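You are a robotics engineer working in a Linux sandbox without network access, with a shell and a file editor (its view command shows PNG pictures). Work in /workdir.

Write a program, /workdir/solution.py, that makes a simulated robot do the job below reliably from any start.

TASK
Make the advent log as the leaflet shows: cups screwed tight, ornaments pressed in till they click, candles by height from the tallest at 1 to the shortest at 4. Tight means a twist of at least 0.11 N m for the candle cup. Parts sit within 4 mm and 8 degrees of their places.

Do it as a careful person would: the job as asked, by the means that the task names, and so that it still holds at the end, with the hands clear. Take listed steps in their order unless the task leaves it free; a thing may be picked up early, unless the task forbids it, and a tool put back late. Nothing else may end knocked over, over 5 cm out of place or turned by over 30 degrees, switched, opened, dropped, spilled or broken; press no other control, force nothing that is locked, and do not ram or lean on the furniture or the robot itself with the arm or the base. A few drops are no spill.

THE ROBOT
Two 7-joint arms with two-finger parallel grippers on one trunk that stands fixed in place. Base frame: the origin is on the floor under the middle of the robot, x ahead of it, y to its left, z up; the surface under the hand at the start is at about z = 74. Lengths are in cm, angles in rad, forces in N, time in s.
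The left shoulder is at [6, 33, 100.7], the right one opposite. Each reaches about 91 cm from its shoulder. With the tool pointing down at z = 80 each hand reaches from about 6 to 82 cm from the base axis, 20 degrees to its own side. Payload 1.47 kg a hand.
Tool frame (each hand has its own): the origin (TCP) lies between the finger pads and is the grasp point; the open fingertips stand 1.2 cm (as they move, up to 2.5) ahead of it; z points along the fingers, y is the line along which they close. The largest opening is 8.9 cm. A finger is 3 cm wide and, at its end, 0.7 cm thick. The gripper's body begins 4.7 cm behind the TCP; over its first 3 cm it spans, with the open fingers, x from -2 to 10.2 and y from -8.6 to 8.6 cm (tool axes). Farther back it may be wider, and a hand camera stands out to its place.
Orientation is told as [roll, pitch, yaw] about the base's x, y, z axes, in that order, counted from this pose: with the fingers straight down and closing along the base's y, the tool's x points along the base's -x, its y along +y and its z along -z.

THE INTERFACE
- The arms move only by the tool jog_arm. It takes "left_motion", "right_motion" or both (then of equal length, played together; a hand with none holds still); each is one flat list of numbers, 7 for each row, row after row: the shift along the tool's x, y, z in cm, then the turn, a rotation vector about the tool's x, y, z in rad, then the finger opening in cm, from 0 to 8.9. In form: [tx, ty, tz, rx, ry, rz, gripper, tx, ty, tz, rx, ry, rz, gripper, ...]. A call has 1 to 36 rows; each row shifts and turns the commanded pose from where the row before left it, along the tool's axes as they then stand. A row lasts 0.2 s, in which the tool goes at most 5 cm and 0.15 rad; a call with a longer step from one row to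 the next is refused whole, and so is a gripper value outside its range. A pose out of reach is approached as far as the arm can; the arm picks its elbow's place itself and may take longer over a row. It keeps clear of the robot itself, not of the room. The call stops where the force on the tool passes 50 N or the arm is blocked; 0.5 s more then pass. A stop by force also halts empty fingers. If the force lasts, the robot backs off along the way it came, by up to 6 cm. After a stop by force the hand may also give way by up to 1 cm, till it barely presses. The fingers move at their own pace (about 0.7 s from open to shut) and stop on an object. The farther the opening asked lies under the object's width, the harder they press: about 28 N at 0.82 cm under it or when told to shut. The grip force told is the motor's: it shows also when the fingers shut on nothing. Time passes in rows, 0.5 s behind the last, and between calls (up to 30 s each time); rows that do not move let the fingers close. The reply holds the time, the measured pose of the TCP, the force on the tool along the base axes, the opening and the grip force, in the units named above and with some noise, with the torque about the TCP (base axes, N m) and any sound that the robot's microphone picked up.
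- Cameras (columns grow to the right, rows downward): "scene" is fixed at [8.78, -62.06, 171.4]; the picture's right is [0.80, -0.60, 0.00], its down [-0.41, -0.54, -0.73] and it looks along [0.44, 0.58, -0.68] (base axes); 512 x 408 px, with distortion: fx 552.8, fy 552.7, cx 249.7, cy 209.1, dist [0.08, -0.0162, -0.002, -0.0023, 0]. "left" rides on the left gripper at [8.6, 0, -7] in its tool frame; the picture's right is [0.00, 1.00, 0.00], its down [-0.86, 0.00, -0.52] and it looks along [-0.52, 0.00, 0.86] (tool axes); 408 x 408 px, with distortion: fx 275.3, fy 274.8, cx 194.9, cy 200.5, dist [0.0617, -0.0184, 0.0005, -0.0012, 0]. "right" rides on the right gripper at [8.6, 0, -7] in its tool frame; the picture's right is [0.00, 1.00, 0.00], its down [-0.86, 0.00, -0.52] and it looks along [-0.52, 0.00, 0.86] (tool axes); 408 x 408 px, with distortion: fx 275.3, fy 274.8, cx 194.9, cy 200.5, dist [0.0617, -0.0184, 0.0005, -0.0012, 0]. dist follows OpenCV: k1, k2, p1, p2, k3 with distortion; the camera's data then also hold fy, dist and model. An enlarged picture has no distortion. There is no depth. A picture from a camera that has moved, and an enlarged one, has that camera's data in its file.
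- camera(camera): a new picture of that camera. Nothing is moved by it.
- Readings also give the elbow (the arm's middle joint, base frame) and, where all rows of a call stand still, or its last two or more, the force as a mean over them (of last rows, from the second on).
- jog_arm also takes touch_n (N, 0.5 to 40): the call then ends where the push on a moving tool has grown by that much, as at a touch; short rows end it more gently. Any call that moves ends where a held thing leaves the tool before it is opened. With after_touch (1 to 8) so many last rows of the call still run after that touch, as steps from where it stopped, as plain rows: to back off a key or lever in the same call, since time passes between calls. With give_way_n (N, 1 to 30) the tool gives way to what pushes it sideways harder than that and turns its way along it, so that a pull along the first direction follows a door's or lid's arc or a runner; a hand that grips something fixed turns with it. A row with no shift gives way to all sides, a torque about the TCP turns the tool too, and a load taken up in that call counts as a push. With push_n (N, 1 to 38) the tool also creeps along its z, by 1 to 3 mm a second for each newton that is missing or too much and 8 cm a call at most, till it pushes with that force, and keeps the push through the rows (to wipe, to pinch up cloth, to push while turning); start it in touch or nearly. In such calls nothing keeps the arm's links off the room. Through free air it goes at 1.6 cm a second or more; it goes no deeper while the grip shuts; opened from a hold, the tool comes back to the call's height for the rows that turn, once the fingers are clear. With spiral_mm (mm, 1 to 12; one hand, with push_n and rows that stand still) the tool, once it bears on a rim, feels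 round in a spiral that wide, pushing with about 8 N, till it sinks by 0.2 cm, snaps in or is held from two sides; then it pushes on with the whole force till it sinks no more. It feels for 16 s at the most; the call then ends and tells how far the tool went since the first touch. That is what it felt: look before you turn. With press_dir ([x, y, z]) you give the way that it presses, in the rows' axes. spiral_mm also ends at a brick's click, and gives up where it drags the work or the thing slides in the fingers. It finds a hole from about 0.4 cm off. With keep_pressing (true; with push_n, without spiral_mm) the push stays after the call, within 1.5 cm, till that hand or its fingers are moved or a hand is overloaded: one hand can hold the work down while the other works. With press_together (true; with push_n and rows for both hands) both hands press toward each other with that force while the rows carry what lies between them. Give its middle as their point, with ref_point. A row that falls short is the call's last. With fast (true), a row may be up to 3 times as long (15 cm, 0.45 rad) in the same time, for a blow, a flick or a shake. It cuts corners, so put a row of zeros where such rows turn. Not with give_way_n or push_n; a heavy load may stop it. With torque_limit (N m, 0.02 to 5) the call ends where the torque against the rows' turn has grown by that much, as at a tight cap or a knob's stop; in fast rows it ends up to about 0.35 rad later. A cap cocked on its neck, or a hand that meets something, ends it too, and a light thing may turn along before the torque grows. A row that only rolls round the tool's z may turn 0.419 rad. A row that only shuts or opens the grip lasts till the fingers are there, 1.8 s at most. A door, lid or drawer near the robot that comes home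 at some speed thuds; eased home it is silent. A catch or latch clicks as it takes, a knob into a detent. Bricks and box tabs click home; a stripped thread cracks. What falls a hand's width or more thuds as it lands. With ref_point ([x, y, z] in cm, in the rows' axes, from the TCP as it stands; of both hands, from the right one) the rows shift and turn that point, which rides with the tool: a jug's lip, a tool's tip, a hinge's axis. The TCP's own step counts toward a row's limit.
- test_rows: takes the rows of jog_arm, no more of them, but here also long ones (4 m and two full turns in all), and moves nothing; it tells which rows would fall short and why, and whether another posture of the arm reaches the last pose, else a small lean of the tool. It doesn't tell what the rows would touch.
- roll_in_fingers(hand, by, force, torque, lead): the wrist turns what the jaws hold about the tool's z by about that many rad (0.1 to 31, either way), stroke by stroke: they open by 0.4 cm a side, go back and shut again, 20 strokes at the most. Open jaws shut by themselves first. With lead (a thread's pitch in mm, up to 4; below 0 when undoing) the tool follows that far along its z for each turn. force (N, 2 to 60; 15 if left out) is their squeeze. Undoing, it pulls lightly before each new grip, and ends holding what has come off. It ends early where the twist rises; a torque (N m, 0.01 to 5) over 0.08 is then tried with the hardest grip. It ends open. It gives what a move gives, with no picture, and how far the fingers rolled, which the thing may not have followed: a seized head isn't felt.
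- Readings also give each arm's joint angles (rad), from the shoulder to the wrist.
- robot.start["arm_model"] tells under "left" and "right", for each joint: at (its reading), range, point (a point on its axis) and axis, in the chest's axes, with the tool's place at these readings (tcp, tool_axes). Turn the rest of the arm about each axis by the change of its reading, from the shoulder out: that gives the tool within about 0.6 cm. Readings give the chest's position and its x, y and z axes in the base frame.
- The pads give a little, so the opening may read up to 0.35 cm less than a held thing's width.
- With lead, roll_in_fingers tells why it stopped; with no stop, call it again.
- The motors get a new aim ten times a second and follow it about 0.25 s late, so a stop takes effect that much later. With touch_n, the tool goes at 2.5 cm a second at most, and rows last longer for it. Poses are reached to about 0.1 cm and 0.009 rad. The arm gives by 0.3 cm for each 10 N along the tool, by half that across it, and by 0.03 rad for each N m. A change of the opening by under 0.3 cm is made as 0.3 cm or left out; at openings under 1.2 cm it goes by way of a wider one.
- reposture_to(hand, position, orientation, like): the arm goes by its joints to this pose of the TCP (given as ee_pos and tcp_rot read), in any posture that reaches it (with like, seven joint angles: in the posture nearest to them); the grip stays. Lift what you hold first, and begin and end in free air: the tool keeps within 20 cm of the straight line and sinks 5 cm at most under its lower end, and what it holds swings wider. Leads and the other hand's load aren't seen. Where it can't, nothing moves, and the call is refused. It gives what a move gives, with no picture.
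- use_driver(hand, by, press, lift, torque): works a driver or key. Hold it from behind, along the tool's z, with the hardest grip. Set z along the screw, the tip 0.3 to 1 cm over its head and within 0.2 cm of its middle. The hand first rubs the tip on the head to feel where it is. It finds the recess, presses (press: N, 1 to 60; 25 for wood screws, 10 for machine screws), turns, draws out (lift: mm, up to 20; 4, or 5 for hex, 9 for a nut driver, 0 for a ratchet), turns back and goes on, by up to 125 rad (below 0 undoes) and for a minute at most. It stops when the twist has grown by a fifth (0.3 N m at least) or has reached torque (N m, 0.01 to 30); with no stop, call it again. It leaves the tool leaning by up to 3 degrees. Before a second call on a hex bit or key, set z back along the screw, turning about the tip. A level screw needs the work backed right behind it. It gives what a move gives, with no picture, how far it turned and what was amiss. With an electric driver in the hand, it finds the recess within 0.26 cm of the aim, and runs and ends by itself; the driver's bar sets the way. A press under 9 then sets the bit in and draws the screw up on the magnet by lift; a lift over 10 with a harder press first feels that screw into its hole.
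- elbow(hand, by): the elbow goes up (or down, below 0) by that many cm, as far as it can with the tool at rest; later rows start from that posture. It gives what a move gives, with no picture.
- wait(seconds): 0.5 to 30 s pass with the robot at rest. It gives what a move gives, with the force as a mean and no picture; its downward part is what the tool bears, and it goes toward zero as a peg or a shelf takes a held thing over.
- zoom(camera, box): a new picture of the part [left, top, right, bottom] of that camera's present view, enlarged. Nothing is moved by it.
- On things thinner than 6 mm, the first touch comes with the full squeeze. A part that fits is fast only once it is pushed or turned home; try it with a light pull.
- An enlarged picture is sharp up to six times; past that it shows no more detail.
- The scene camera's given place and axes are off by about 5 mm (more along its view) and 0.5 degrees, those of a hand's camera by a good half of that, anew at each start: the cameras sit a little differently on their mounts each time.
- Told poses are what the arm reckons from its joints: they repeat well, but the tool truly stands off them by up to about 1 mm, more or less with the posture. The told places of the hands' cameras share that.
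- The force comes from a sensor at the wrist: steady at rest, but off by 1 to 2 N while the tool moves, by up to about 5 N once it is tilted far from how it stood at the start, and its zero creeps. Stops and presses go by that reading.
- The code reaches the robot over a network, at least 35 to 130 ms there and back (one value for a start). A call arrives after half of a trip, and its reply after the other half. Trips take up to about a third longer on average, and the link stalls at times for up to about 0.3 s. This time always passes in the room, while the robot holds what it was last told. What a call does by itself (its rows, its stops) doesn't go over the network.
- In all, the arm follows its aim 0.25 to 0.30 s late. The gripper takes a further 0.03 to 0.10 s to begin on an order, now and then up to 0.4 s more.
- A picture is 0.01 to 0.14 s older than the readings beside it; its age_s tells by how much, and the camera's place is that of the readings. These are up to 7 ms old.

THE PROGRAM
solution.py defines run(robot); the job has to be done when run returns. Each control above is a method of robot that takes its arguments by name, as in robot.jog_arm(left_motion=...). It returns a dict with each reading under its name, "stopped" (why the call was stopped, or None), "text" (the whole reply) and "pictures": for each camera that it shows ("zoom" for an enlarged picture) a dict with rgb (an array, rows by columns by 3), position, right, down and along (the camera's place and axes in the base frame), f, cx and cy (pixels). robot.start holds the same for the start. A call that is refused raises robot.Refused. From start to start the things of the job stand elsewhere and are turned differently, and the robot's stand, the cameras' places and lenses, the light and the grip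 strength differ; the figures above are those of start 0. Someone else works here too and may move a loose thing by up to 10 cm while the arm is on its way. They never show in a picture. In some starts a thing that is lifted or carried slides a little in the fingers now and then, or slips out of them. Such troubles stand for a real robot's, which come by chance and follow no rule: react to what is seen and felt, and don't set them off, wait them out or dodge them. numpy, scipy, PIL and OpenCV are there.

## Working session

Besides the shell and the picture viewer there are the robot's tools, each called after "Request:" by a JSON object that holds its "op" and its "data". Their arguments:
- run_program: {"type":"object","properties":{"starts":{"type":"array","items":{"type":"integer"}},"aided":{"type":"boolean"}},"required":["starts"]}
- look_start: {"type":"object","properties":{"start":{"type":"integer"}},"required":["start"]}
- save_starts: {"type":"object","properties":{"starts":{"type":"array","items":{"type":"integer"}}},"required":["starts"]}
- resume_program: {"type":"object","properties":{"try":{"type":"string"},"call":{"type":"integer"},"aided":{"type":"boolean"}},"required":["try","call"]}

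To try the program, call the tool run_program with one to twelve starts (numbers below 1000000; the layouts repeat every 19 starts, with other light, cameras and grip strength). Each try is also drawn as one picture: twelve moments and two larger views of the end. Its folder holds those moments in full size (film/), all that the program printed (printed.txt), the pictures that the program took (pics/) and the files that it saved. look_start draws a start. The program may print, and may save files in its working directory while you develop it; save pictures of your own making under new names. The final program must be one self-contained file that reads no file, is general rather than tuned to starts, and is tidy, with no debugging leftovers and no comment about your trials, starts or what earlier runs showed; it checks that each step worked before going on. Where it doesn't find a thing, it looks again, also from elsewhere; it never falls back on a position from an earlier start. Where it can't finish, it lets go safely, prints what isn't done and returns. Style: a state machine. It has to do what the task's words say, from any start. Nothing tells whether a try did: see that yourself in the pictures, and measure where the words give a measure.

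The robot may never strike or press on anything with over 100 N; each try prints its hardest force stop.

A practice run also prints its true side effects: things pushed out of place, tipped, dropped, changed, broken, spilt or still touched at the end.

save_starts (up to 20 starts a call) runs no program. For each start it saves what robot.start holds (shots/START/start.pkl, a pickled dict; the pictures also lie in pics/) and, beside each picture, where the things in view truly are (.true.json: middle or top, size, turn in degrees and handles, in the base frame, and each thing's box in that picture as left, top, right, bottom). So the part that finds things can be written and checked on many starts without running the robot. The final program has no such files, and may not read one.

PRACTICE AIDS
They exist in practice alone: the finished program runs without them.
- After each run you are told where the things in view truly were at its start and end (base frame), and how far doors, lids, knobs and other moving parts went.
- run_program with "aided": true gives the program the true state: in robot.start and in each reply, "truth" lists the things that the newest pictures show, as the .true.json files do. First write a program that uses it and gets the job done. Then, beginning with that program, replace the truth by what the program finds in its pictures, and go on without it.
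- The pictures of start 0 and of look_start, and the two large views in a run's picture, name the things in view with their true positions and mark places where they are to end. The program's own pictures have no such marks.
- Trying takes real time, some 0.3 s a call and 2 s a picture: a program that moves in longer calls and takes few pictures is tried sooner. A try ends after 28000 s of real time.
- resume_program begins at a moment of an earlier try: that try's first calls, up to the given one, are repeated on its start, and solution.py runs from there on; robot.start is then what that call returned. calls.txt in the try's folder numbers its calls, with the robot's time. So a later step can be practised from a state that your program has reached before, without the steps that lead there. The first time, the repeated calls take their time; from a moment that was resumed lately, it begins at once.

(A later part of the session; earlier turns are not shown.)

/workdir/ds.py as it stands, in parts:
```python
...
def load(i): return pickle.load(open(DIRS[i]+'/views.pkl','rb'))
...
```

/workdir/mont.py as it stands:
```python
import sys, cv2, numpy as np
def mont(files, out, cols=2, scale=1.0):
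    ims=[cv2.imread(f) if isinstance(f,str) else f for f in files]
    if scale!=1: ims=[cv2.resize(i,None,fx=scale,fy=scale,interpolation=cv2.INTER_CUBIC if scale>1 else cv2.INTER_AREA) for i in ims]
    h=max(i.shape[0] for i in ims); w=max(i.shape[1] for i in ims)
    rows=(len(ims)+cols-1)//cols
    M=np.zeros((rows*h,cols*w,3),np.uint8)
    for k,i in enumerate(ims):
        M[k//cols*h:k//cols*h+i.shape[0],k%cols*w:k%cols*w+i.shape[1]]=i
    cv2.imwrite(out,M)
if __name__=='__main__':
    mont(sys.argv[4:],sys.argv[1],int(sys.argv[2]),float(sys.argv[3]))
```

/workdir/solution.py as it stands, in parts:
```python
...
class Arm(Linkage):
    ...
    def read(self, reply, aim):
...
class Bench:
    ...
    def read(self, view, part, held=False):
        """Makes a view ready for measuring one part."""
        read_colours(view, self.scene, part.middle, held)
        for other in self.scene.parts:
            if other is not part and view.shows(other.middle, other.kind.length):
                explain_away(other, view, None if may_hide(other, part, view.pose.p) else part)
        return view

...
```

Request:
{"op": "run_program", "data": {"starts": [369,360,371,372,373,374,375,376,377,378,379,380]}}

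```text
start 369: the program ran to its end; ended at 1086 s after 740 calls; force stops 0; side effects: none; picture: runs/037_start369/film.png
truly, at the start (base frame, cm): log slice middle [59.4, 2.6, 76.6], turned -94.0 degrees; tallest candle middle [74.8, 26.6, 80.6], turned 77.0 degrees; tall candle middle [73.4, 20.8, 79.4], turned 77.0 degrees; short candle middle [76.2, 32.4, 78.1], turned 77.0 degrees; shortest candle middle [68.5, 28.1, 76.9], turned 77.0 degrees; candle cup middle [63.2, 30.9, 77.0], turned 152.0 degrees; candle cup middle [63.9, 20.6, 77.0], turned 106.0 degrees; candle cup middle [79.4, -19.5, 75.4], turned 62.0 degrees; candle cup middle [67.9, -22.1, 77.0], turned -58.0 degrees; frosted cone middle [59.3, -15.0, 77.2], turned -90.0 degrees; frosted cone middle [65.8, -27.0, 77.2], turned -90.0 degrees; wooden toadstool middle [65.8, -15.0, 76.8], turned -90.0 degrees; wooden toadstool middle [50.6, -17.9, 76.1], turned 166.0 degrees; star pick middle [72.3, -21.0, 79.9], turned -90.0 degrees; pick board middle [65.8, -21.0, 74.8], turned -90.0 degrees
truly, at the end (base frame, cm): log slice middle [59.2, 2.5, 76.6], turned -94.0 degrees; tallest candle middle [64.2, 6.8, 86.0], turned 63.0 degrees; tall candle middle [63.5, -2.6, 84.7], turned 59.0 degrees; short candle middle [54.2, -1.9, 83.5], turned 43.0 degrees; shortest candle middle [54.9, 7.5, 82.2], turned 52.0 degrees; candle cup middle [64.2, 6.8, 79.9], turned 134.0 degrees; candle cup middle [54.8, 7.5, 79.9], turned 99.0 degrees; candle cup middle [63.5, -2.6, 79.9], turned 42.0 degrees; candle cup middle [54.1, -1.9, 79.9], turned -30.0 degrees; frosted cone middle [51.4, 3.0, 80.2], turned -67.0 degrees; frosted cone middle [67.0, 1.9, 80.2], turned -67.0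 degrees; wooden toadstool middle [58.6, -5.3, 79.8], turned -85.0 degrees; wooden toadstool middle [59.7, 10.2, 79.8], turned -5.0 degrees; star pick middle [59.2, 2.5, 82.9], turned -94.0 degrees; pick board middle [65.8, -21.0, 74.8], turned -90.0 degrees; candle board middle [68.5, 28.1, 74.8], turned -103.0 degrees
The advent log is made.

start 360: the program ran to its end; ended at 1254 s after 765 calls; force stops 0; side effects: none; picture: runs/037_start360/film.png
truly, at the start (base frame, cm): log slice middle [57.0, 0.3, 76.6], turned -89.0 degrees; tallest candle middle [68.4, 24.5, 80.6], turned 100.0 degrees; tall candle middle [69.5, 18.6, 79.4], turned 100.0 degrees; short candle middle [67.3, 30.5, 78.1], turned 100.0 degrees; shortest candle middle [62.0, 23.4, 76.9], turned 100.0 degrees; candle cup middle [54.2, 29.7, 77.0], turned -138.0 degrees; candle cup middle [56.7, 16.3, 77.0], turned 100.0 degrees; candle cup middle [62.9, -26.5, 77.0], turned 52.0 degrees; candle cup middle [68.6, -39.0, 75.4], turned 5.0 degrees; frosted cone middle [54.3, -20.0, 77.2], turned -90.0 degrees; frosted cone middle [72.4, -10.3, 75.4], turned 122.0 degrees; wooden toadstool middle [60.8, -20.0, 76.8], turned -90.0 degrees; wooden toadstool middle [74.0, -25.0, 76.3], turned 26.0 degrees; star pick middle [67.3, -26.0, 79.9], turned -90.0 degrees; pick board middle [60.8, -26.0, 74.8], turned -90.0 degrees; candle board middle [62.0, 23.4, 74.8], turned -80.0 degrees
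truly, at the end (base frame, cm): log slice middle [56.8, 0.3, 76.6], turned -90.0 degrees; tallest candle middle [61.5, 5.0, 86.0], turned 74.0 degrees; tall candle middle [61.5, -4.4, 84.7], turned 87.0 degrees; short candle middle [52.1, -4.4, 83.5], turned 56.0 degrees; shortest candle middle [52.2, 5.0, 82.2], turned 77.0 degrees; candle cup middle [52.1, 5.0, 79.9], turned -163.0 degrees; candle cup middle [52.1, -4.4, 79.9], turned 90.0 degrees; candle cup middle [61.5, -4.4, 79.9], turned 79.0 degrees; candle cup middle [61.5, 5.0, 79.9], turned -27.0 degrees; frosted cone middle [64.6, 0.3, 80.2], turned -76.0 degrees; frosted cone middle [49.0, 0.3, 80.2], turned -44.0 degrees; wooden toadstool middle [56.8, -7.5, 79.8], turned -72.0 degrees; wooden toadstool middle [56.8, 8.1, 79.8], turned 105.0 degrees; star pick middle [56.8, 0.3, 82.9], turned -90.0 degrees; pick board middle [60.8, -26.0, 74.8], turned -90.0 degrees; candle board middle [62.0, 23.4, 74.8], turned -80.0 degrees
The advent log is made.

start 371: the program ran to its end; ended at 1214 s after 794 calls; force stops 0; side effects: none; picture: runs/037_start371/film.png
truly, at the start (base frame, cm): log slice middle [63.5, 4.7, 76.6], turned -179.0 degrees; tallest candle middle [74.8, 26.8, 80.6], turned 87.0 degrees; tall candle middle [74.5, 20.8, 79.4], turned 87.0 degrees; short candle middle [75.1, 32.8, 78.1], turned 87.0 degrees; shortest candle middle [68.3, 27.1, 76.9], turned 87.0 degrees; candle cup middle [66.6, 36.1, 77.0], turned 45.0 degrees; candle cup middle [61.5, 24.5, 77.0], turned -104.0 degrees; candle cup middle [78.2, -21.5, 75.4], turned -78.0 degrees; candle cup middle [72.4, -30.3, 77.0], turned -78.0 degrees; frosted cone middle [58.6, -10.2, 75.5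], turned 9.0 degrees; frosted cone middle [65.3, -28.5, 77.2], turned -83.0 degrees; wooden toadstool middle [63.9, -16.6, 76.8], turned -83.0 degrees; wooden toadstool middle [58.9, -29.3, 76.8], turned -83.0 degrees; star pick middle [68.1, -7.2, 75.7], turned 176.0 degrees; two-hook tree half middle [70.3, -74.9, 85.0], turned -90.0 degrees; candle board middle [68.3, 27.1, 74.8], turned -93.0 degrees
truly, at the end (base frame, cm): log slice middle [63.4, 4.6, 76.6], turned -178.0 degrees; tallest candle middle [68.2, 0.1, 86.0], turned 62.0 degrees; tall candle middle [58.9, -0.2, 84.7], turned 58.0 degrees; short candle middle [58.6, 9.2, 83.5], turned 68.0 degrees; shortest candle middle [68.0, 9.5, 82.2], turned 69.0 degrees; candle cup middle [68.0, 9.5, 79.9], turned 31.0 degrees; candle cup middle [58.9, -0.2, 79.9], turned -132.0 degrees; candle cup middle [68.3, 0.1, 79.9], turned -135.0 degrees; candle cup middle [58.6, 9.2, 79.9], turned -42.0 degrees; frosted cone middle [63.2, 12.4, 80.2], turned 153.0 degrees; frosted cone middle [63.7, -3.2, 80.2], turned -57.0 degrees; wooden toadstool middle [55.6, 4.4, 79.9], turned -60.0 degrees; wooden toadstool middle [71.2, 4.9, 79.8], turned -99.0 degrees; star pick middle [63.4, 4.6, 82.9], turned -179.0 degrees; pick board middle [64.6, -22.6, 74.8], turned -83.0 degrees; candle board middle [68.3, 27.1, 74.8], turned -93.0 degrees
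The advent log is made.

start 372: the program ran to its end; ended at 1200 s after 761 calls; force stops 0; side effects: none; picture: runs/037_start372/film.png
truly, at the start (base frame, cm): log slice middle [59.4, 5.1, 76.6], turned -90.0 degrees; tallest candle middle [65.0, 29.0, 80.6], turned 97.0 degrees; tall candle middle [65.7, 23.0, 79.4], turned 97.0 degrees; short candle middle [64.3, 34.9, 78.1], turned 97.0 degrees; shortest candle middle [58.6, 28.2, 76.9], turned 97.0 degrees; candle cup middle [55.3, 33.5, 77.0], turned 115.0 degrees; candle cup middle [54.8, 25.8, 77.0], turned 105.0 degrees; candle cup middle [66.1, -16.7, 77.0], turned 91.0 degrees; candle cup middle [74.3, -27.8, 75.4], turned -77.0 degrees; frosted cone middle [53.1, -16.9, 77.2], turned -89.0 degrees; frosted cone middle [59.7, -28.8, 77.2], turned -89.0 degrees; wooden toadstool middle [59.6, -16.8, 76.8], turned -89.0 degrees; wooden toadstool middle [53.2, -28.9, 76.8], turned -89.0 degrees; star pick middle [67.0, -8.6, 74.7], turned -80.0 degrees; candle board middle [58.6, 28.2, 74.8], turned -83.0 degrees; pick board middle [59.7, -22.8, 74.8], turned -89.0 degrees
truly, at the end (base frame, cm): log slice middle [59.4, 5.1, 76.6], turned -90.0 degrees; tallest candle middle [64.2, 9.8, 86.0], turned 85.0 degrees; tall candle middle [64.1, 0.4, 84.7], turned 75.0 degrees; short candle middle [54.7, 0.5, 83.5], turned 67.0 degrees; shortest candle middle [54.8, 9.8, 82.2], turned 77.0 degrees; candle cup middle [64.2, 9.8, 79.9], turned 94.0 degrees; candle cup middle [54.8, 9.9, 79.9], turned 91.0 degrees; candle cup middle [64.1, 0.4, 79.9], turned 108.0 degrees; candle cup middle [54.7, 0.5, 79.9], turned -47.0 degrees; frosted cone middle [51.6, 5.2, 80.2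], turned -73.0 degrees; frosted cone middle [67.2, 5.0, 80.2], turned -97.0 degrees; wooden toadstool middle [59.4, -2.7, 79.8], turned -78.0 degrees; wooden toadstool middle [59.5, 12.9, 79.8], turned -24.0 degrees; star pick middle [59.4, 5.1, 82.9], turned -90.0 degrees; candle board middle [58.5, 28.2, 74.8], turned -83.0 degrees; pick board middle [59.6, -22.9, 74.8], turned -89.0 degrees
The advent log is made.

start 373: the program ran to its end; ended at 1507 s after 1029 calls; force stops 1, the hardest at 50 N; side effects: none; picture: runs/037_start373/film.png
truly, at the start (base frame, cm): log slice middle [63.0, -1.6, 76.6], turned -88.0 degrees; tallest candle middle [66.4, 22.0, 80.6], turned 89.0 degrees; tall candle middle [66.3, 16.0, 79.4], turned 89.0 degrees; short candle middle [71.2, 31.1, 77.7], turned 159.0 degrees; shortest candle middle [59.9, 22.1, 76.9], turned 89.0 degrees; candle cup middle [55.0, 24.8, 77.0], turned -54.0 degrees; candle cup middle [51.2, 14.1, 77.0], turned 44.0 degrees; candle cup middle [70.5, -17.2, 77.0], turned 8.0 degrees; candle cup middle [72.1, -35.6, 75.4], turned -9.0 degrees; frosted cone middle [54.3, -20.0, 77.2], turned -90.0 degrees; frosted cone middle [64.7, -38.4, 75.4], turned -82.0 degrees; wooden toadstool middle [60.8, -20.0, 76.8], turned -90.0 degrees; wooden toadstool middle [54.3, -32.0, 76.8], turned -90.0 degrees; star pick middle [66.5, -15.5, 75.7], turned 55.0 degrees; candle board middle [59.9, 22.1, 74.8], turned -91.0 degrees; two-hook tree half middle [65.3, -79.9, 85.0], turned -90.0 degrees
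truly, at the end (base frame, cm): log slice middle [63.0, -1.7, 76.6], turned -88.0 degrees; tallest candle middle [67.5, 3.2, 86.0], turned 79.0 degrees; tall candle middle [67.8, -6.2, 84.7], turned 68.0 degrees; short candle middle [58.4, -6.5, 83.5], turned 120.0 degrees; shortest candle middle [58.1, 2.9, 82.2], turned 74.0 degrees; candle cup middle [58.1, 2.9, 79.9], turned -75.0 degrees; candle cup middle [58.4, -6.5, 79.9], turned 37.0 degrees; candle cup middle [67.5, 3.2, 79.9], turned 103.0 degrees; candle cup middle [67.8, -6.2, 79.9], turned 24.0 degrees; frosted cone middle [70.7, -1.4, 80.2], turned -19.0 degrees; frosted cone middle [55.2, -1.9, 80.2], turned 61.0 degrees; wooden toadstool middle [63.2, -9.5, 79.8], turned -77.0 degrees; wooden toadstool middle [62.7, 6.1, 79.8], turned -52.0 degrees; star pick middle [63.0, -1.7, 82.9], turned 92.0 degrees; pick board middle [60.8, -26.0, 74.8], turned -90.0 degrees; candle board middle [59.9, 22.1, 74.8], turned -91.0 degrees
Warning: stopped in row 1 (right hand): the force on the tool passed its limit at 50 N (the readings are from after the stop); the commanded pose is now the measured one heard: snap
The advent log is made.

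start 374: the program ran to its end; ended at 1138 s after 745 calls; force stops 0; side effects: none; picture: runs/037_start374/film.png
truly, at the start (base frame, cm): log slice middle [64.8, 3.8, 76.6], turned -92.0 degrees; tallest candle middle [72.3, 27.0, 80.6], turned 90.0 degrees; tall candle middle [72.3, 21.0, 79.4], turned 90.0 degrees; short candle middle [76.3, 37.0, 77.7], turned 147.0 degrees; shortest candle middle [65.8, 27.0, 76.9], turned 90.0 degrees; candle cup middle [62.9, 39.9, 75.4], turned 2.0 degrees; candle cup middle [53.9, 19.0, 75.9], turned 113.0 degrees; candle cup middle [67.9, -22.3, 77.0], turned 122.0 degrees; candle cup middle [72.8, -27.4, 77.0], turned 94.0 degrees; frosted cone middle [59.0, -16.4, 77.2], turned -86.0 degrees; frosted cone middle [66.4, -27.9, 77.2], turned -86.0 degrees; wooden toadstool middle [50.4, -24.2, 75.8], turned -167.0 degrees; wooden toadstool middle [59.9, -28.4, 76.8], turned -86.0 degrees; star pick middle [83.1, -25.6, 74.7], turned -61.0 degrees; two-hook tree half middle [70.3, -74.9, 85.0], turned -90.0 degrees; candle board middle [65.8, 27.0, 74.8], turned -90.0 degrees
truly, at the end (base frame, cm): log slice middle [64.8, 3.8, 76.6], turned -93.0 degrees; tallest candle middle [69.8, 8.3, 86.0], turned 73.0 degrees; tall candle middle [69.3, -1.1, 84.7], turned 69.0 degrees; short candle middle [59.9, -0.6, 83.5], turned 112.0 degrees; shortest candle middle [60.4, 8.8, 82.2], turned 69.0 degrees; candle cup middle [69.8, 8.3, 79.9], turned -4.0 degrees; candle cup middle [60.4, 8.8, 79.9], turned 175.0 degrees; candle cup middle [59.9, -0.6, 79.9], turned 155.0 degrees; candle cup middle [69.3, -1.1, 79.9], turned 122.0 degrees; frosted cone middle [57.1, 4.2, 80.2], turned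 -62.0 degrees; frosted cone middle [72.6, 3.4, 80.2], turned -102.0 degrees; wooden toadstool middle [64.5, -4.0, 79.8], turned 132.0 degrees; wooden toadstool middle [65.2, 11.6, 79.8], turned -3.0 degrees; star pick middle [64.8, 3.8, 82.9], turned -92.0 degrees; candle board middle [65.8, 27.0, 74.8], turned -90.0 degrees; pick board middle [65.9, -21.9, 74.8], turned -86.0 degrees
The advent log is made.

start 375: the program ran to its end; ended at 1320 s after 896 calls; force stops 0; side effects: none; picture: runs/037_start375/film.png
truly, at the start (base frame, cm): log slice middle [61.6, 8.5, 76.6], turned -89.0 degrees; tallest candle middle [66.3, 31.9, 80.6], turned 92.0 degrees; tall candle middle [66.5, 25.9, 79.4], turned 92.0 degrees; short candle middle [66.1, 37.9, 78.1], turned 92.0 degrees; shortest candle middle [59.8, 31.6, 76.9], turned 92.0 degrees; candle cup middle [53.2, 34.6, 77.0], turned 161.0 degrees; candle cup middle [46.0, 27.3, 75.4], turned 90.0 degrees; candle cup middle [70.3, -7.0, 77.0], turned 86.0 degrees; candle cup middle [75.1, -21.0, 75.4], turned 93.0 degrees; frosted cone middle [60.8, -21.0, 77.2], turned -90.0 degrees; wooden toadstool middle [60.7, -9.0, 76.8], turned -90.0 degrees; wooden toadstool middle [49.8, -25.6, 75.7], turned -144.0 degrees; star pick middle [67.3, -14.9, 79.9], turned -90.0 degrees; candle board middle [59.8, 31.6, 74.8], turned -88.0 degrees; two-hook tree half middle [65.3, -70.0, 85.0], turned -90.0 degrees
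truly, at the end (base frame, cm): log slice middle [61.6, 8.6, 76.6], turned -89.0 degrees; tallest candle middle [66.2, 13.4, 86.0], turned 72.0 degrees; tall candle middle [66.4, 4.0, 84.7], turned 73.0 degrees; short candle middle [57.0, 3.8, 83.5], turned 57.0 degrees; shortest candle middle [56.8, 13.2, 82.2], turned 67.0 degrees; candle cup middle [56.8, 13.2, 79.9], turned 140.0 degrees; candle cup middle [66.4, 4.0, 79.9], turned -32.0 degrees; candle cup middle [57.0, 3.8, 79.9], turned 104.0 degrees; candle cup middle [66.2, 13.4, 79.9], turned 34.0 degrees; frosted cone middle [69.4, 8.8, 80.2], turned -120.0 degrees; frosted cone middle [53.8, 8.4, 80.2], turned -71.0 degrees; wooden toadstool middle [61.4, 16.4, 79.8], turned -66.0 degrees; wooden toadstool middle [61.8, 0.8, 79.8], turned -103.0 degrees; star pick middle [61.6, 8.6, 82.9], turned -90.0 degrees; candle board middle [59.8, 31.7, 74.8], turned -88.0 degrees; pick board middle [60.8, -15.0, 74.8], turned -89.0 degrees
The advent log is made.

start 376: the program ran to its end; ended at 1108 s after 745 calls; force stops 0; side effects: none; picture: runs/037_start376/film.png
truly, at the start (base frame, cm): log slice middle [61.2, -1.2, 76.6], turned -98.0 degrees; tallest candle middle [67.3, 22.0, 80.6], turned 90.0 degrees; tall candle middle [67.3, 16.0, 79.4], turned 90.0 degrees; short candle middle [72.3, 32.3, 77.7], turned -72.0 degrees; shortest candle middle [60.8, 22.0, 76.9], turned 90.0 degrees; candle cup middle [57.7, 30.9, 77.0], turned -120.0 degrees; candle cup middle [51.7, 18.2, 77.0], turned 110.0 degrees; candle cup middle [69.7, -18.8, 77.0], turned 166.0 degrees; candle cup middle [74.2, -32.2, 75.4], turned -90.0 degrees; frosted cone middle [53.8, -19.9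, 77.2], turned -89.0 degrees; frosted cone middle [61.9, -37.0, 75.4], turned -13.0 degrees; wooden toadstool middle [60.3, -19.8, 76.8], turned -89.0 degrees; wooden toadstool middle [53.9, -31.9, 76.8], turned -89.0 degrees; star pick middle [73.4, -21.2, 74.7], turned -16.0 degrees; pick board middle [60.4, -25.8, 74.8], turned -89.0 degrees; candle board middle [60.8, 22.0, 74.8], turned -90.0 degrees
truly, at the end (base frame, cm): log slice middle [61.2, -1.3, 76.6], turned -98.0 degrees; tallest candle middle [66.5, 2.7, 86.0], turned 77.0 degrees; tall candle middle [65.2, -6.6, 84.7], turned 78.0 degrees; short candle middle [55.9, -5.2, 83.5], turned -115.0 degrees; shortest candle middle [57.2, 4.1, 82.2], turned 69.0 degrees; candle cup middle [66.5, 2.7, 79.9], turned -136.0 degrees; candle cup middle [55.9, -5.2, 79.9], turned 101.0 degrees; candle cup middle [65.2, -6.6, 79.9], turned -179.0 degrees; candle cup middle [57.2, 4.1, 79.9], turned -85.0 degrees; frosted cone middle [68.9, -2.4, 80.2], turned -84.0 degrees; frosted cone middle [53.5, -0.2, 80.2], turned 113.0 degrees; wooden toadstool middle [60.1, -9.0, 79.8], turned -81.0 degrees; wooden toadstool middle [62.3, 6.5, 79.8], turned -52.0 degrees; star pick middle [61.2, -1.3, 82.9], turned -99.0 degrees; pick board middle [60.4, -25.7, 74.8], turned -89.0 degrees; candle board middle [60.8, 22.0, 74.8], turned -90.0 degrees
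The advent log is made.

start 377: the program ran to its end; ended at 1118 s after 739 calls; force stops 0; side effects: none; picture: runs/037_start377/film.png
truly, at the start (base frame, cm): log slice middle [59.8, -7.0, 76.6], turned -90.0 degrees; tallest candle middle [67.6, 20.3, 80.6], turned 78.0 degrees; tall candle middle [66.3, 14.4, 79.4], turned 78.0 degrees; short candle middle [68.8, 26.1, 78.1], turned 78.0 degrees; shortest candle middle [61.2, 21.6, 76.9], turned 78.0 degrees; candle cup middle [56.9, 24.9, 77.0], turned 39.0 degrees; candle cup middle [53.5, 10.6, 75.4], turned 175.0 degrees; candle cup middle [69.1, -20.1, 75.9], turned 131.0 degrees; candle cup middle [66.9, -34.8, 77.0], turned 89.0 degrees; frosted cone middle [47.5, -29.7, 75.5], turned 147.0 degrees; frosted cone middle [60.8, -37.0, 77.2], turned -90.0 degrees; wooden toadstool middle [60.8, -25.0, 76.8], turned -90.0 degrees; wooden toadstool middle [54.3, -37.0, 76.8], turned -90.0 degrees; star pick middle [51.4, -20.0, 74.7], turned -67.0 degrees; pick board middle [60.8, -31.0, 74.8], turned -90.0 degrees; candle board middle [61.2, 21.6, 74.8], turned -102.0 degrees
truly, at the end (base frame, cm): log slice middle [59.8, -7.0, 76.6], turned -90.0 degrees; tallest candle middle [64.5, -2.3, 86.0], turned 55.0 degrees; tall candle middle [64.5, -11.7, 84.7], turned 47.0 degrees; short candle middle [55.1, -11.7, 83.5], turned 39.0 degrees; shortest candle middle [55.1, -2.3, 82.2], turned 53.0 degrees; candle cup middle [55.1, -2.3, 79.9], turned 17.0 degrees; candle cup middle [64.5, -11.7, 79.9], turned -122.0 degrees; candle cup middle [55.1, -11.7, 79.9], turned 99.0 degrees; candle cup middle [64.5, -2.3, 79.9], turned 115.0 degrees; frosted cone middle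 [52.0, -7.0, 80.2], turned 142.0 degrees; frosted cone middle [67.6, -7.0, 80.2], turned -61.0 degrees; wooden toadstool middle [59.8, 0.8, 79.8], turned -72.0 degrees; wooden toadstool middle [59.8, -14.8, 79.8], turned -64.0 degrees; star pick middle [59.8, -7.0, 82.9], turned 90.0 degrees; pick board middle [60.8, -31.0, 74.8], turned -90.0 degrees; candle board middle [61.2, 21.6, 74.8], turned -102.0 degrees
The advent log is made.

start 378: the program ran to its end; ended at 1427 s after 913 calls; force stops 1, the hardest at 50 N; side effects: none; picture: runs/037_start378/film.png
truly, at the start (base frame, cm): log slice middle [68.7, 3.2, 76.6], turned -88.0 degrees; tallest candle middle [73.5, 27.7, 80.6], turned 93.0 degrees; tall candle middle [73.8, 21.7, 79.4], turned 93.0 degrees; short candle middle [73.2, 33.7, 78.1], turned 93.0 degrees; shortest candle middle [67.0, 27.4, 76.9], turned 93.0 degrees; candle cup middle [61.6, 34.3, 77.0], turned -61.0 degrees; candle cup middle [61.3, 23.2, 77.0], turned 173.0 degrees; candle cup middle [80.4, -16.4, 75.4], turned -77.0 degrees; candle cup middle [68.0, -22.1, 77.0], turned 100.0 degrees; frosted cone middle [51.0, -13.2, 75.4], turned 176.0 degrees; frosted cone middle [65.8, -27.0, 77.2], turned -90.0 degrees; wooden toadstool middle [51.8, -17.6, 76.3], turned 152.0 degrees; wooden toadstool middle [61.0, -32.4, 75.7], turned -18.0 degrees; star pick middle [72.3, -21.0, 79.9], turned -90.0 degrees; candle board middle [67.0, 27.4, 74.8], turned -87.0 degrees
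truly, at the end (base frame, cm): log slice middle [68.7, 3.3, 76.6], turned -88.0 degrees; tallest candle middle [73.2, 8.2, 86.0], turned 71.0 degrees; tall candle middle [73.6, -1.2, 84.7], turned 69.0 degrees; short candle middle [64.2, -1.6, 83.5], turned 66.0 degrees; shortest candle middle [63.8, 7.8, 82.2], turned 70.0 degrees; candle cup middle [73.2, 8.2, 79.9], turned -57.0 degrees; candle cup middle [64.2, -1.6, 79.9], turned 166.0 degrees; candle cup middle [73.6, -1.2, 79.9], turned -170.0 degrees; candle cup middle [63.8, 7.8, 79.9], turned 129.0 degrees; frosted cone middle [60.9, 3.0, 80.2], turned -73.0 degrees; frosted cone middle [76.5, 3.6, 80.2], turned -127.0 degrees; wooden toadstool middle [69.0, -4.5, 79.8], turned 58.0 degrees; wooden toadstool middle [68.4, 11.1, 79.8], turned -139.0 degrees; star pick middle [68.7, 3.3, 82.9], turned -86.0 degrees; candle board middle [67.0, 27.4, 74.8], turned -87.0 degrees; pick board middle [65.8, -21.0, 74.8], turned -90.0 degrees
Warning: stopped in row 1 (left hand): the force on the tool passed its limit at 50 N (the readings are from after the stop); the commanded pose is now the measured one heard: snap
The advent log is made.

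start 379: the program ran to its end; ended at 1513 s after 950 calls; force stops 0; side effects: none; picture: runs/037_start379/film.png
truly, at the start (base frame, cm): log slice middle [57.0, 0.3, 76.6], turned -89.0 degrees; tallest candle middle [68.4, 24.5, 80.6], turned 100.0 degrees; tall candle middle [69.5, 18.6, 79.4], turned 100.0 degrees; short candle middle [67.3, 30.5, 78.1], turned 100.0 degrees; shortest candle middle [62.0, 23.4, 76.9], turned 100.0 degrees; candle cup middle [54.2, 29.7, 77.0], turned -138.0 degrees; candle cup middle [56.7, 16.3, 77.0], turned 100.0 degrees; candle cup middle [62.9, -26.5, 77.0], turned 52.0 degrees; candle cup middle [68.6, -39.0, 75.4], turned 5.0 degrees; frosted cone middle [72.4, -10.3, 75.4], turned 122.0 degrees; wooden toadstool middle [60.8, -20.0, 76.8], turned -90.0 degrees; wooden toadstool middle [74.0, -25.0, 76.3], turned 26.0 degrees; star pick middle [67.3, -26.0, 79.9], turned -90.0 degrees; two-hook tree half middle [65.3, -79.9, 85.0], turned -90.0 degrees; candle board middle [62.0, 23.4, 74.8], turned -80.0 degrees
truly, at the end (base frame, cm): log slice middle [57.0, 0.3, 76.6], turned -90.0 degrees; tallest candle middle [61.7, 5.0, 86.0], turned 79.0 degrees; tall candle middle [61.7, -4.4, 84.7], turned 77.0 degrees; short candle middle [52.3, -4.4, 83.5], turned 70.0 degrees; shortest candle middle [52.3, 5.0, 82.2], turned 79.0 degrees; candle cup middle [52.3, -4.4, 79.9], turned -163.0 degrees; candle cup middle [61.7, -4.4, 79.9], turned 84.0 degrees; candle cup middle [61.7, 5.0, 79.9], turned 78.0 degrees; candle cup middle [52.3, 5.0, 79.9], turned 18.0 degrees; frosted cone middle [49.2, 0.3, 80.2], turned -74.0 degrees; frosted cone middle [64.8, 0.3, 80.2], turned -88.0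 degrees; wooden toadstool middle [57.0, -7.5, 79.8], turned 42.0 degrees; wooden toadstool middle [56.9, 8.1, 79.8], turned 105.0 degrees; star pick middle [57.0, 0.3, 82.9], turned -90.0 degrees; pick board middle [60.8, -26.0, 74.8], turned -90.0 degrees; candle board middle [62.0, 23.4, 74.8], turned -80.0 degrees
grasp: the cup was not caught well
carry: stopped (right hand): the held thing left the tool; the commanded pose is now the measured one
The advent log is made.

start 380: the program ran to its end; ended at 1209 s after 770 calls; force stops 1, the hardest at 50 N; side effects: none; picture: runs/037_start380/film.png
truly, at the start (base frame, cm): log slice middle [66.1, 6.5, 76.6], turned -88.0 degrees; tallest candle middle [71.6, 31.5, 80.6], turned 86.0 degrees; tall candle middle [71.2, 25.6, 79.4], turned 86.0 degrees; short candle middle [76.9, 33.9, 77.7], turned -1.0 degrees; shortest candle middle [65.1, 32.0, 76.9], turned 86.0 degrees; candle cup middle [57.9, 41.0, 77.0], turned 76.0 degrees; candle cup middle [58.6, 24.2, 77.0], turned -83.0 degrees; candle cup middle [72.7, -10.5, 77.0], turned 92.0 degrees; candle cup middle [76.2, -24.9, 77.0], turned -107.0 degrees; frosted cone middle [59.7, -11.0, 77.2], turned -88.0 degrees; frosted cone middle [66.6, -22.7, 77.2], turned -88.0 degrees; wooden toadstool middle [66.2, -10.7, 76.8], turned -88.0 degrees; wooden toadstool middle [60.2, -23.0, 76.8], turned -88.0 degrees; star pick middle [72.9, -16.5, 79.9], turned -88.0 degrees; candle board middle [65.1, 32.0, 74.8], turned -94.0 degrees; pick board middle [66.4, -16.7, 74.8], turned -88.0 degrees
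truly, at the end (base frame, cm): log slice middle [65.6, 6.7, 76.6], turned -88.0 degrees; tallest candle middle [70.1, 11.6, 86.0], turned 68.0 degrees; tall candle middle [70.5, 2.2, 84.7], turned 68.0 degrees; short candle middle [61.1, 1.8, 83.5], turned -26.0 degrees; shortest candle middle [60.7, 11.2, 82.2], turned 66.0 degrees; candle cup middle [70.1, 11.6, 79.9], turned 56.0 degrees; candle cup middle [60.7, 11.2, 79.9], turned -90.0 degrees; candle cup middle [70.5, 2.2, 79.9], turned 127.0 degrees; candle cup middle [61.1, 1.8, 79.9], turned -69.0 degrees; frosted cone middle [57.8, 6.4, 80.2], turned -68.0 degrees; frosted cone middle [73.4, 7.1, 80.2], turned -105.0 degrees; wooden toadstool middle [65.9, -1.1, 79.8], turned -87.0 degrees; wooden toadstool middle [65.3, 14.5, 79.8], turned 0.0 degrees; star pick middle [65.6, 6.7, 82.9], turned -88.0 degrees; candle board middle [65.1, 32.0, 74.8], turned -94.0 degrees
Warning: stopped in row 1 (right hand): the force on the tool passed its limit at 50 N (the readings are from after the stop); the commanded pose is now the measured one heard: snap
The advent log is made.
```

```bash
cd /workdir && cmp solution.py final_037.py; cat chk.py; head -2 r030.txt; ls runs/037_start371; python3 - <<'E'
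import glob,pickle,collections
c=[]
for d in sorted(glob.glob('runs/0[123][0-9]_start*')):
    F=sorted(glob.glob(d+'/d[0-9]*.pkl'))
    if len(F)<50 or 'advent log is made' not in open(d+'/printed.txt').read(): continue
    T=pickle.load(open(F[-1],'rb'))['truth'] or []
    c+=[(round(t['centre'][2],2),t.get('tilt')) for t in T if 'toadstool' in t['name']]
print(collections.Counter(c))
E
```

```text
import numpy as np,sys
# per start: log x y yaw | 4 candles tallest..shortest xyz | 4 cups xyz | 2 cones xyz | 2 toadstools xyz | star xyz yaw
for line in open(sys.argv[1]):
    v=list(map(float,line.replace('|',' ').split())); s=int(v[0]); lx,ly,yaw=v[1:4]; P=np.array(v[4:43]).reshape(13,3); sy=v[43]
    a=np.radians(yaw+90); R=np.array([[np.cos(a),-np.sin(a)],[np.sin(a),np.cos(a)]]); L=(P[:,:2]-[lx,ly])@R
    studs=np.array([(4.7,4.7),(4.7,-4.7),(-4.7,-4.7),(-4.7,4.7)])
    def near(p,q):
        d=np.linalg.norm(p[:,None]-np.array(q),axis=2); assert len(set(d.argmin(1)))==len(q); return d.min(1).max()
    off=[np.linalg.norm(L[:4]-studs,axis=1).max(),near(L[4:8],studs),near(L[8:10],[(7.78,0),(-7.78,0)]),near(L[10:12],[(0,7.78),(0,-7.78)]),np.linalg.norm(L[12])]
    dz=np.abs(P[:,2]-([86,84.7,83.5,82.2]+[79.9]*4+[80.2]*2+[79.8]*2+[82.9])).max()
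    print(s,'worst off mm (candle,cup,cone,toad,star)',(10*np.array(off)).round(1),'height mm %.0f'%(10*dz),'star deg %.0f'%((sy-yaw+90)%180-90))
330 52.6 8.2 75 | 46.9 4.8 86.0 49.3 13.9 84.7 58.4 11.5 83.5 56.0 2.4 82.2 | 58.4 11.5 79.9 49.3 13.9 79.9 46.9 4.8 79.9 56.0 2.4 79.9 | 45.1 10.2 80.2 60.2 6.2 80.2 | 50.6 0.6 79.8 54.6 15.7 79.8 | 52.6 8.2 82.9 -105
333 63.4 4.7 -179 | 68.3 0.1 86.0 58.8 -0.2 84.7 58.6 9.3 83.5 68.0 9.4 82.2 | 68.0 9.5 79.9 58.8 -0.1 79.9 68.2 0.1 79.9 58.6 9.3 79.9 | 63.3 12.5 80.2 63.6 -3.1 80.2 | 55.6 4.5 79.8 71.2 4.8 79.8 | 63.4 4.7 82.9 -179
calls.txt
film
film.png
pics
printed.txt
solution.py
Counter({(79.8, 0): 98, (79.9, 0): 3, (79.8, 1): 1})
```

```bash
cd /workdir && python3 mont.py /tmp/o.png 4 0.8 runs/037_start*/film/11_*.png; ls runs/037_start371/film | tail -4
```

```text
08_769s.png
09_898s.png
10_1059s.png
11_1214s.png
```

View /tmp/o.png

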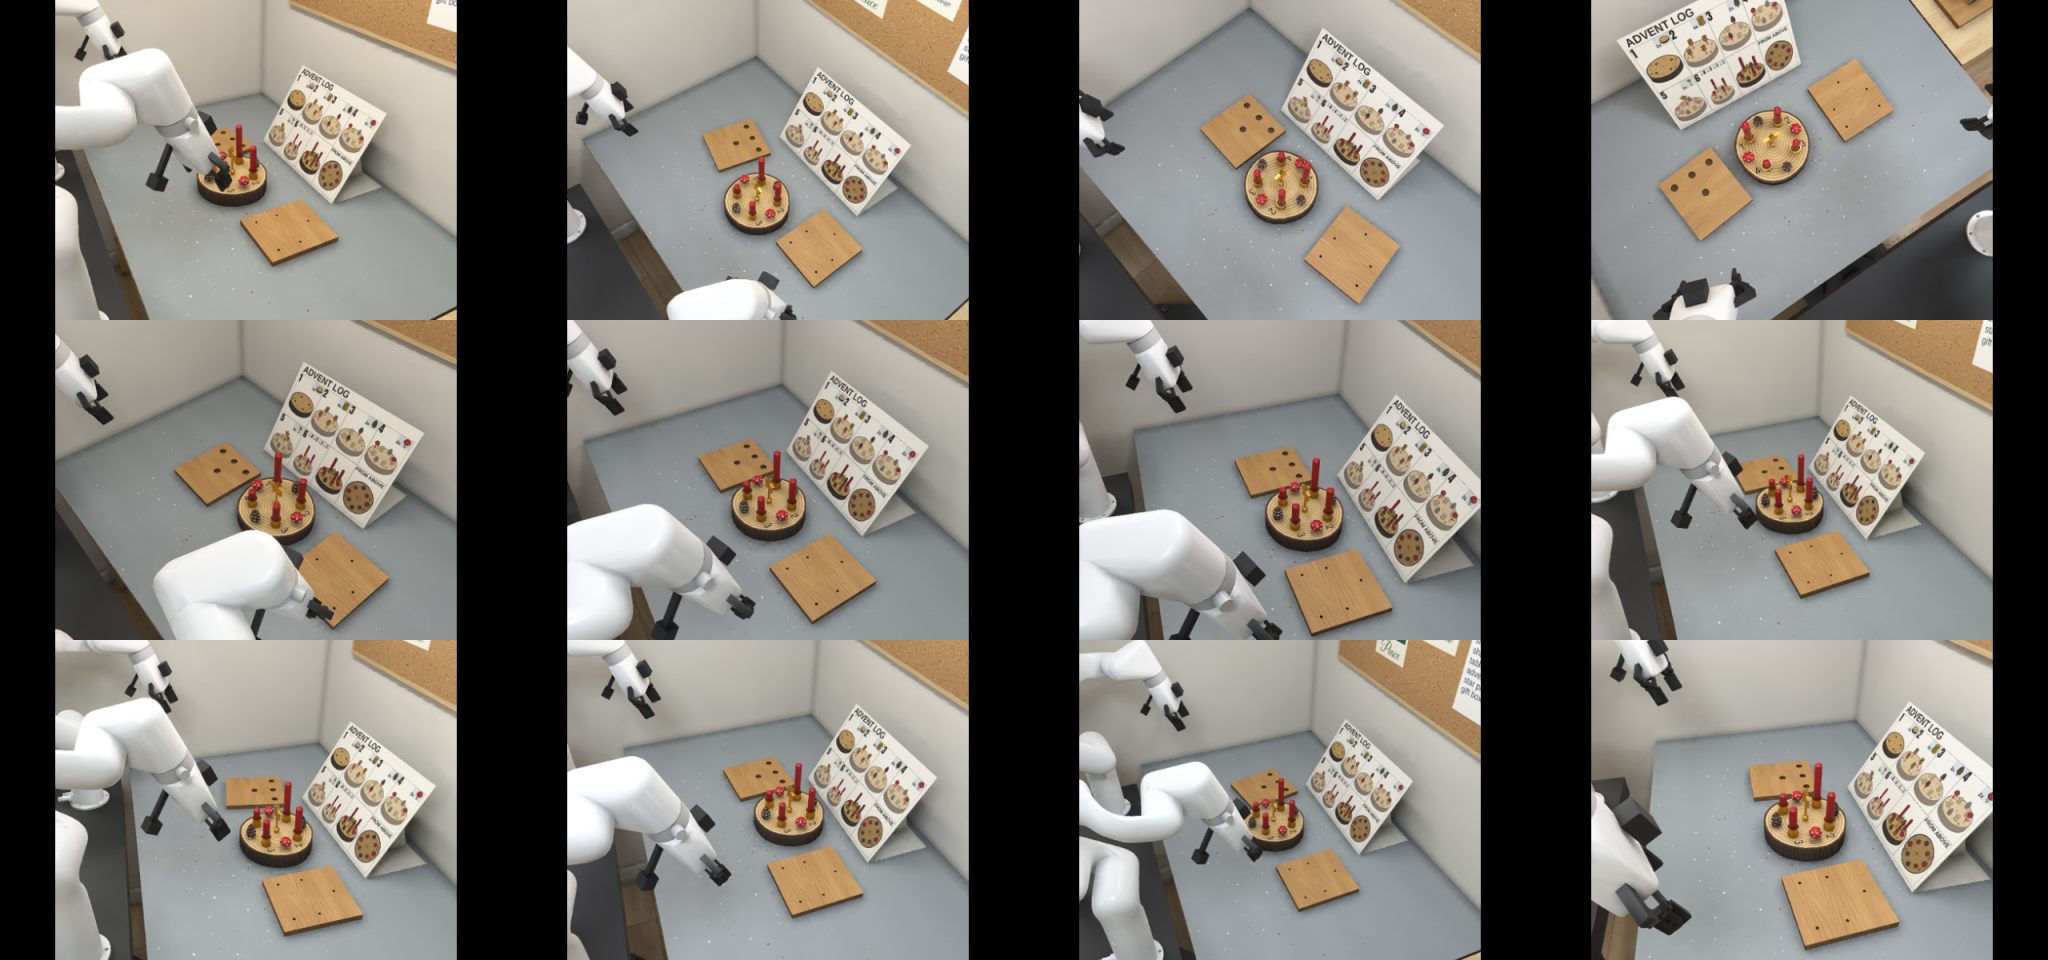

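```bash
cd /workdir && cat > r037.txt <<'E'
369 59.2 2.5 -94 | 64.2 6.8 86.0 63.5 -2.6 84.7 54.2 -1.9 83.5 54.9 7.5 82.2 | 64.2 6.8 79.9 54.8 7.5 79.9 63.5 -2.6 79.9 54.1 -1.9 79.9 | 51.4 3.0 80.2 67.0 1.9 80.2 | 58.6 -5.3 79.8 59.7 10.2 79.8 | 59.2 2.5 82.9 -94
360 56.8 0.3 -90 | 61.5 5.0 86.0 61.5 -4.4 84.7 52.1 -4.4 83.5 52.2 5.0 82.2 | 52.1 5.0 79.9 52.1 -4.4 79.9 61.5 -4.4 79.9 61.5 5.0 79.9 | 64.6 0.3 80.2 49.0 0.3 80.2 | 56.8 -7.5 79.8 56.8 8.1 79.8 | 56.8 0.3 82.9 -90
371 63.4 4.6 -178 | 68.2 0.1 86.0 58.9 -0.2 84.7 58.6 9.2 83.5 68.0 9.5 82.2 | 68.0 9.5 79.9 58.9 -0.2 79.9 68.3 0.1 79.9 58.6 9.2 79.9 | 63.2 12.4 80.2 63.7 -3.2 80.2 | 55.6 4.4 79.9 71.2 4.9 79.8 | 63.4 4.6 82.9 -179
372 59.4 5.1 -90 | 64.2 9.8 86.0 64.1 0.4 84.7 54.7 0.5 83.5 54.8 9.8 82.2 | 64.2 9.8 79.9 54.8 9.9 79.9 64.1 0.4 79.9 54.7 0.5 79.9 | 51.6 5.2 80.2 67.2 5.0 80.2 | 59.4 -2.7 79.8 59.5 12.9 79.8 | 59.4 5.1 82.9 -90
373 63.0 -1.7 -88 | 67.5 3.2 86.0 67.8 -6.2 84.7 58.4 -6.5 83.5 58.1 2.9 82.2 | 58.1 2.9 79.9 58.4 -6.5 79.9 67.5 3.2 79.9 67.8 -6.2 79.9 | 70.7 -1.4 80.2 55.2 -1.9 80.2 | 63.2 -9.5 79.8 62.7 6.1 79.8 | 63.0 -1.7 82.9 92
374 64.8 3.8 -93 | 69.8 8.3 86.0 69.3 -1.1 84.7 59.9 -0.6 83.5 60.4 8.8 82.2 | 69.8 8.3 79.9 60.4 8.8 79.9 59.9 -0.6 79.9 69.3 -1.1 79.9 | 57.1 4.2 80.2 72.6 3.4 80.2 | 64.5 -4.0 79.8 65.2 11.6 79.8 | 64.8 3.8 82.9 -92
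375 61.6 8.6 -89 | 66.2 13.4 86.0 66.4 4.0 84.7 57.0 3.8 83.5 56.8 13.2 82.2 | 56.8 13.2 79.9 66.4 4.0 79.9 57.0 3.8 79.9 66.2 13.4 79.9 | 69.4 8.8 80.2 53.8 8.4 80.2 | 61.4 16.4 79.8 61.8 0.8 79.8 | 61.6 8.6 82.9 -90
376 61.2 -1.3 -98 | 66.5 2.7 86.0 65.2 -6.6 84.7 55.9 -5.2 83.5 57.2 4.1 82.2 | 66.5 2.7 79.9 55.9 -5.2 79.9 65.2 -6.6 79.9 57.2 4.1 79.9 | 68.9 -2.4 80.2 53.5 -0.2 80.2 | 60.1 -9.0 79.8 62.3 6.5 79.8 | 61.2 -1.3 82.9 -99
377 59.8 -7.0 -90 | 64.5 -2.3 86.0 64.5 -11.7 84.7 55.1 -11.7 83.5 55.1 -2.3 82.2 | 55.1 -2.3 79.9 64.5 -11.7 79.9 55.1 -11.7 79.9 64.5 -2.3 79.9 | 52.0 -7.0 80.2 67.6 -7.0 80.2 | 59.8 0.8 79.8 59.8 -14.8 79.8 | 59.8 -7.0 82.9 90
378 68.7 3.3 -88 | 73.2 8.2 86.0 73.6 -1.2 84.7 64.2 -1.6 83.5 63.8 7.8 82.2 | 73.2 8.2 79.9 64.2 -1.6 79.9 73.6 -1.2 79.9 63.8 7.8 79.9 | 60.9 3.0 80.2 76.5 3.6 80.2 | 69.0 -4.5 79.8 68.4 11.1 79.8 | 68.7 3.3 82.9 -86
379 57.0 0.3 -90 | 61.7 5.0 86.0 61.7 -4.4 84.7 52.3 -4.4 83.5 52.3 5.0 82.2 | 52.3 -4.4 79.9 61.7 -4.4 79.9 61.7 5.0 79.9 52.3 5.0 79.9 | 49.2 0.3 80.2 64.8 0.3 80.2 | 57.0 -7.5 79.8 56.9 8.1 79.8 | 57.0 0.3 82.9 -90
380 65.6 6.7 -88 | 70.1 11.6 86.0 70.5 2.2 84.7 61.1 1.8 83.5 60.7 11.2 82.2 | 70.1 11.6 79.9 60.7 11.2 79.9 70.5 2.2 79.9 61.1 1.8 79.9 | 57.8 6.4 80.2 73.4 7.1 80.2 | 65.9 -1.1 79.8 65.3 14.5 79.8 | 65.6 6.7 82.9 -88
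E
python3 chk.py r037.txt; python3 - <<'E'
import glob,pickle
for d in sorted(glob.glob('runs/0[123][0-9]_start*')):
    F=sorted(glob.glob(d+'/d[0-9]*.pkl'))
    if len(F)<50 or 'advent log is made' not in open(d+'/printed.txt').read(): continue
    T=pickle.load(open(F[-1],'rb'))['truth'] or []
    if any('toadstool' in t['name'] and t['centre'][2]>79.85 for t in T): print(d,'snaps heard',open(d+'/dbg.txt').read().count('snap'))
E
```

```text
369 worst off mm (candle,cup,cone,toad,star) [1.  1.  0.7 0.7 0. ] height mm 0 star deg 0
360 worst off mm (candle,cup,cone,toad,star) [1.  0.  0.2 0.2 0. ] height mm 0 star deg 0
371 worst off mm (candle,cup,cone,toad,star) [0.9 0.9 0.8 0.8 0. ] height mm 1 star deg -1
372 worst off mm (candle,cup,cone,toad,star) [1.  1.4 1.  1.  0. ] height mm 0 star deg 0
373 worst off mm (candle,cup,cone,toad,star) [0.9 0.9 0.8 0.8 0. ] height mm 0 star deg 0
374 worst off mm (candle,cup,cone,toad,star) [0.8 0.8 0.7 1.1 0. ] height mm 0 star deg 1
375 worst off mm (candle,cup,cone,toad,star) [0.3 0.3 0.7 0.7 0. ] height mm 0 star deg -1
376 worst off mm (candle,cup,cone,toad,star) [1.  1.  0.2 1.  0. ] height mm 0 star deg -1
377 worst off mm (candle,cup,cone,toad,star) [0.  0.  0.2 0.2 0. ] height mm 0 star deg 0
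378 worst off mm (candle,cup,cone,toad,star) [0.5 0.5 0.4 0.4 0. ] height mm 0 star deg 2
379 worst off mm (candle,cup,cone,toad,star) [0.  0.  0.2 1.  0. ] height mm 0 star deg 0
380 worst off mm (candle,cup,cone,toad,star) [0.5 0.5 1.3 0.4 0. ] height mm 0 star deg 0
runs/021_start234 snaps heard 5
runs/021_start242 snaps heard 5
runs/023_start276 snaps heard 5
```

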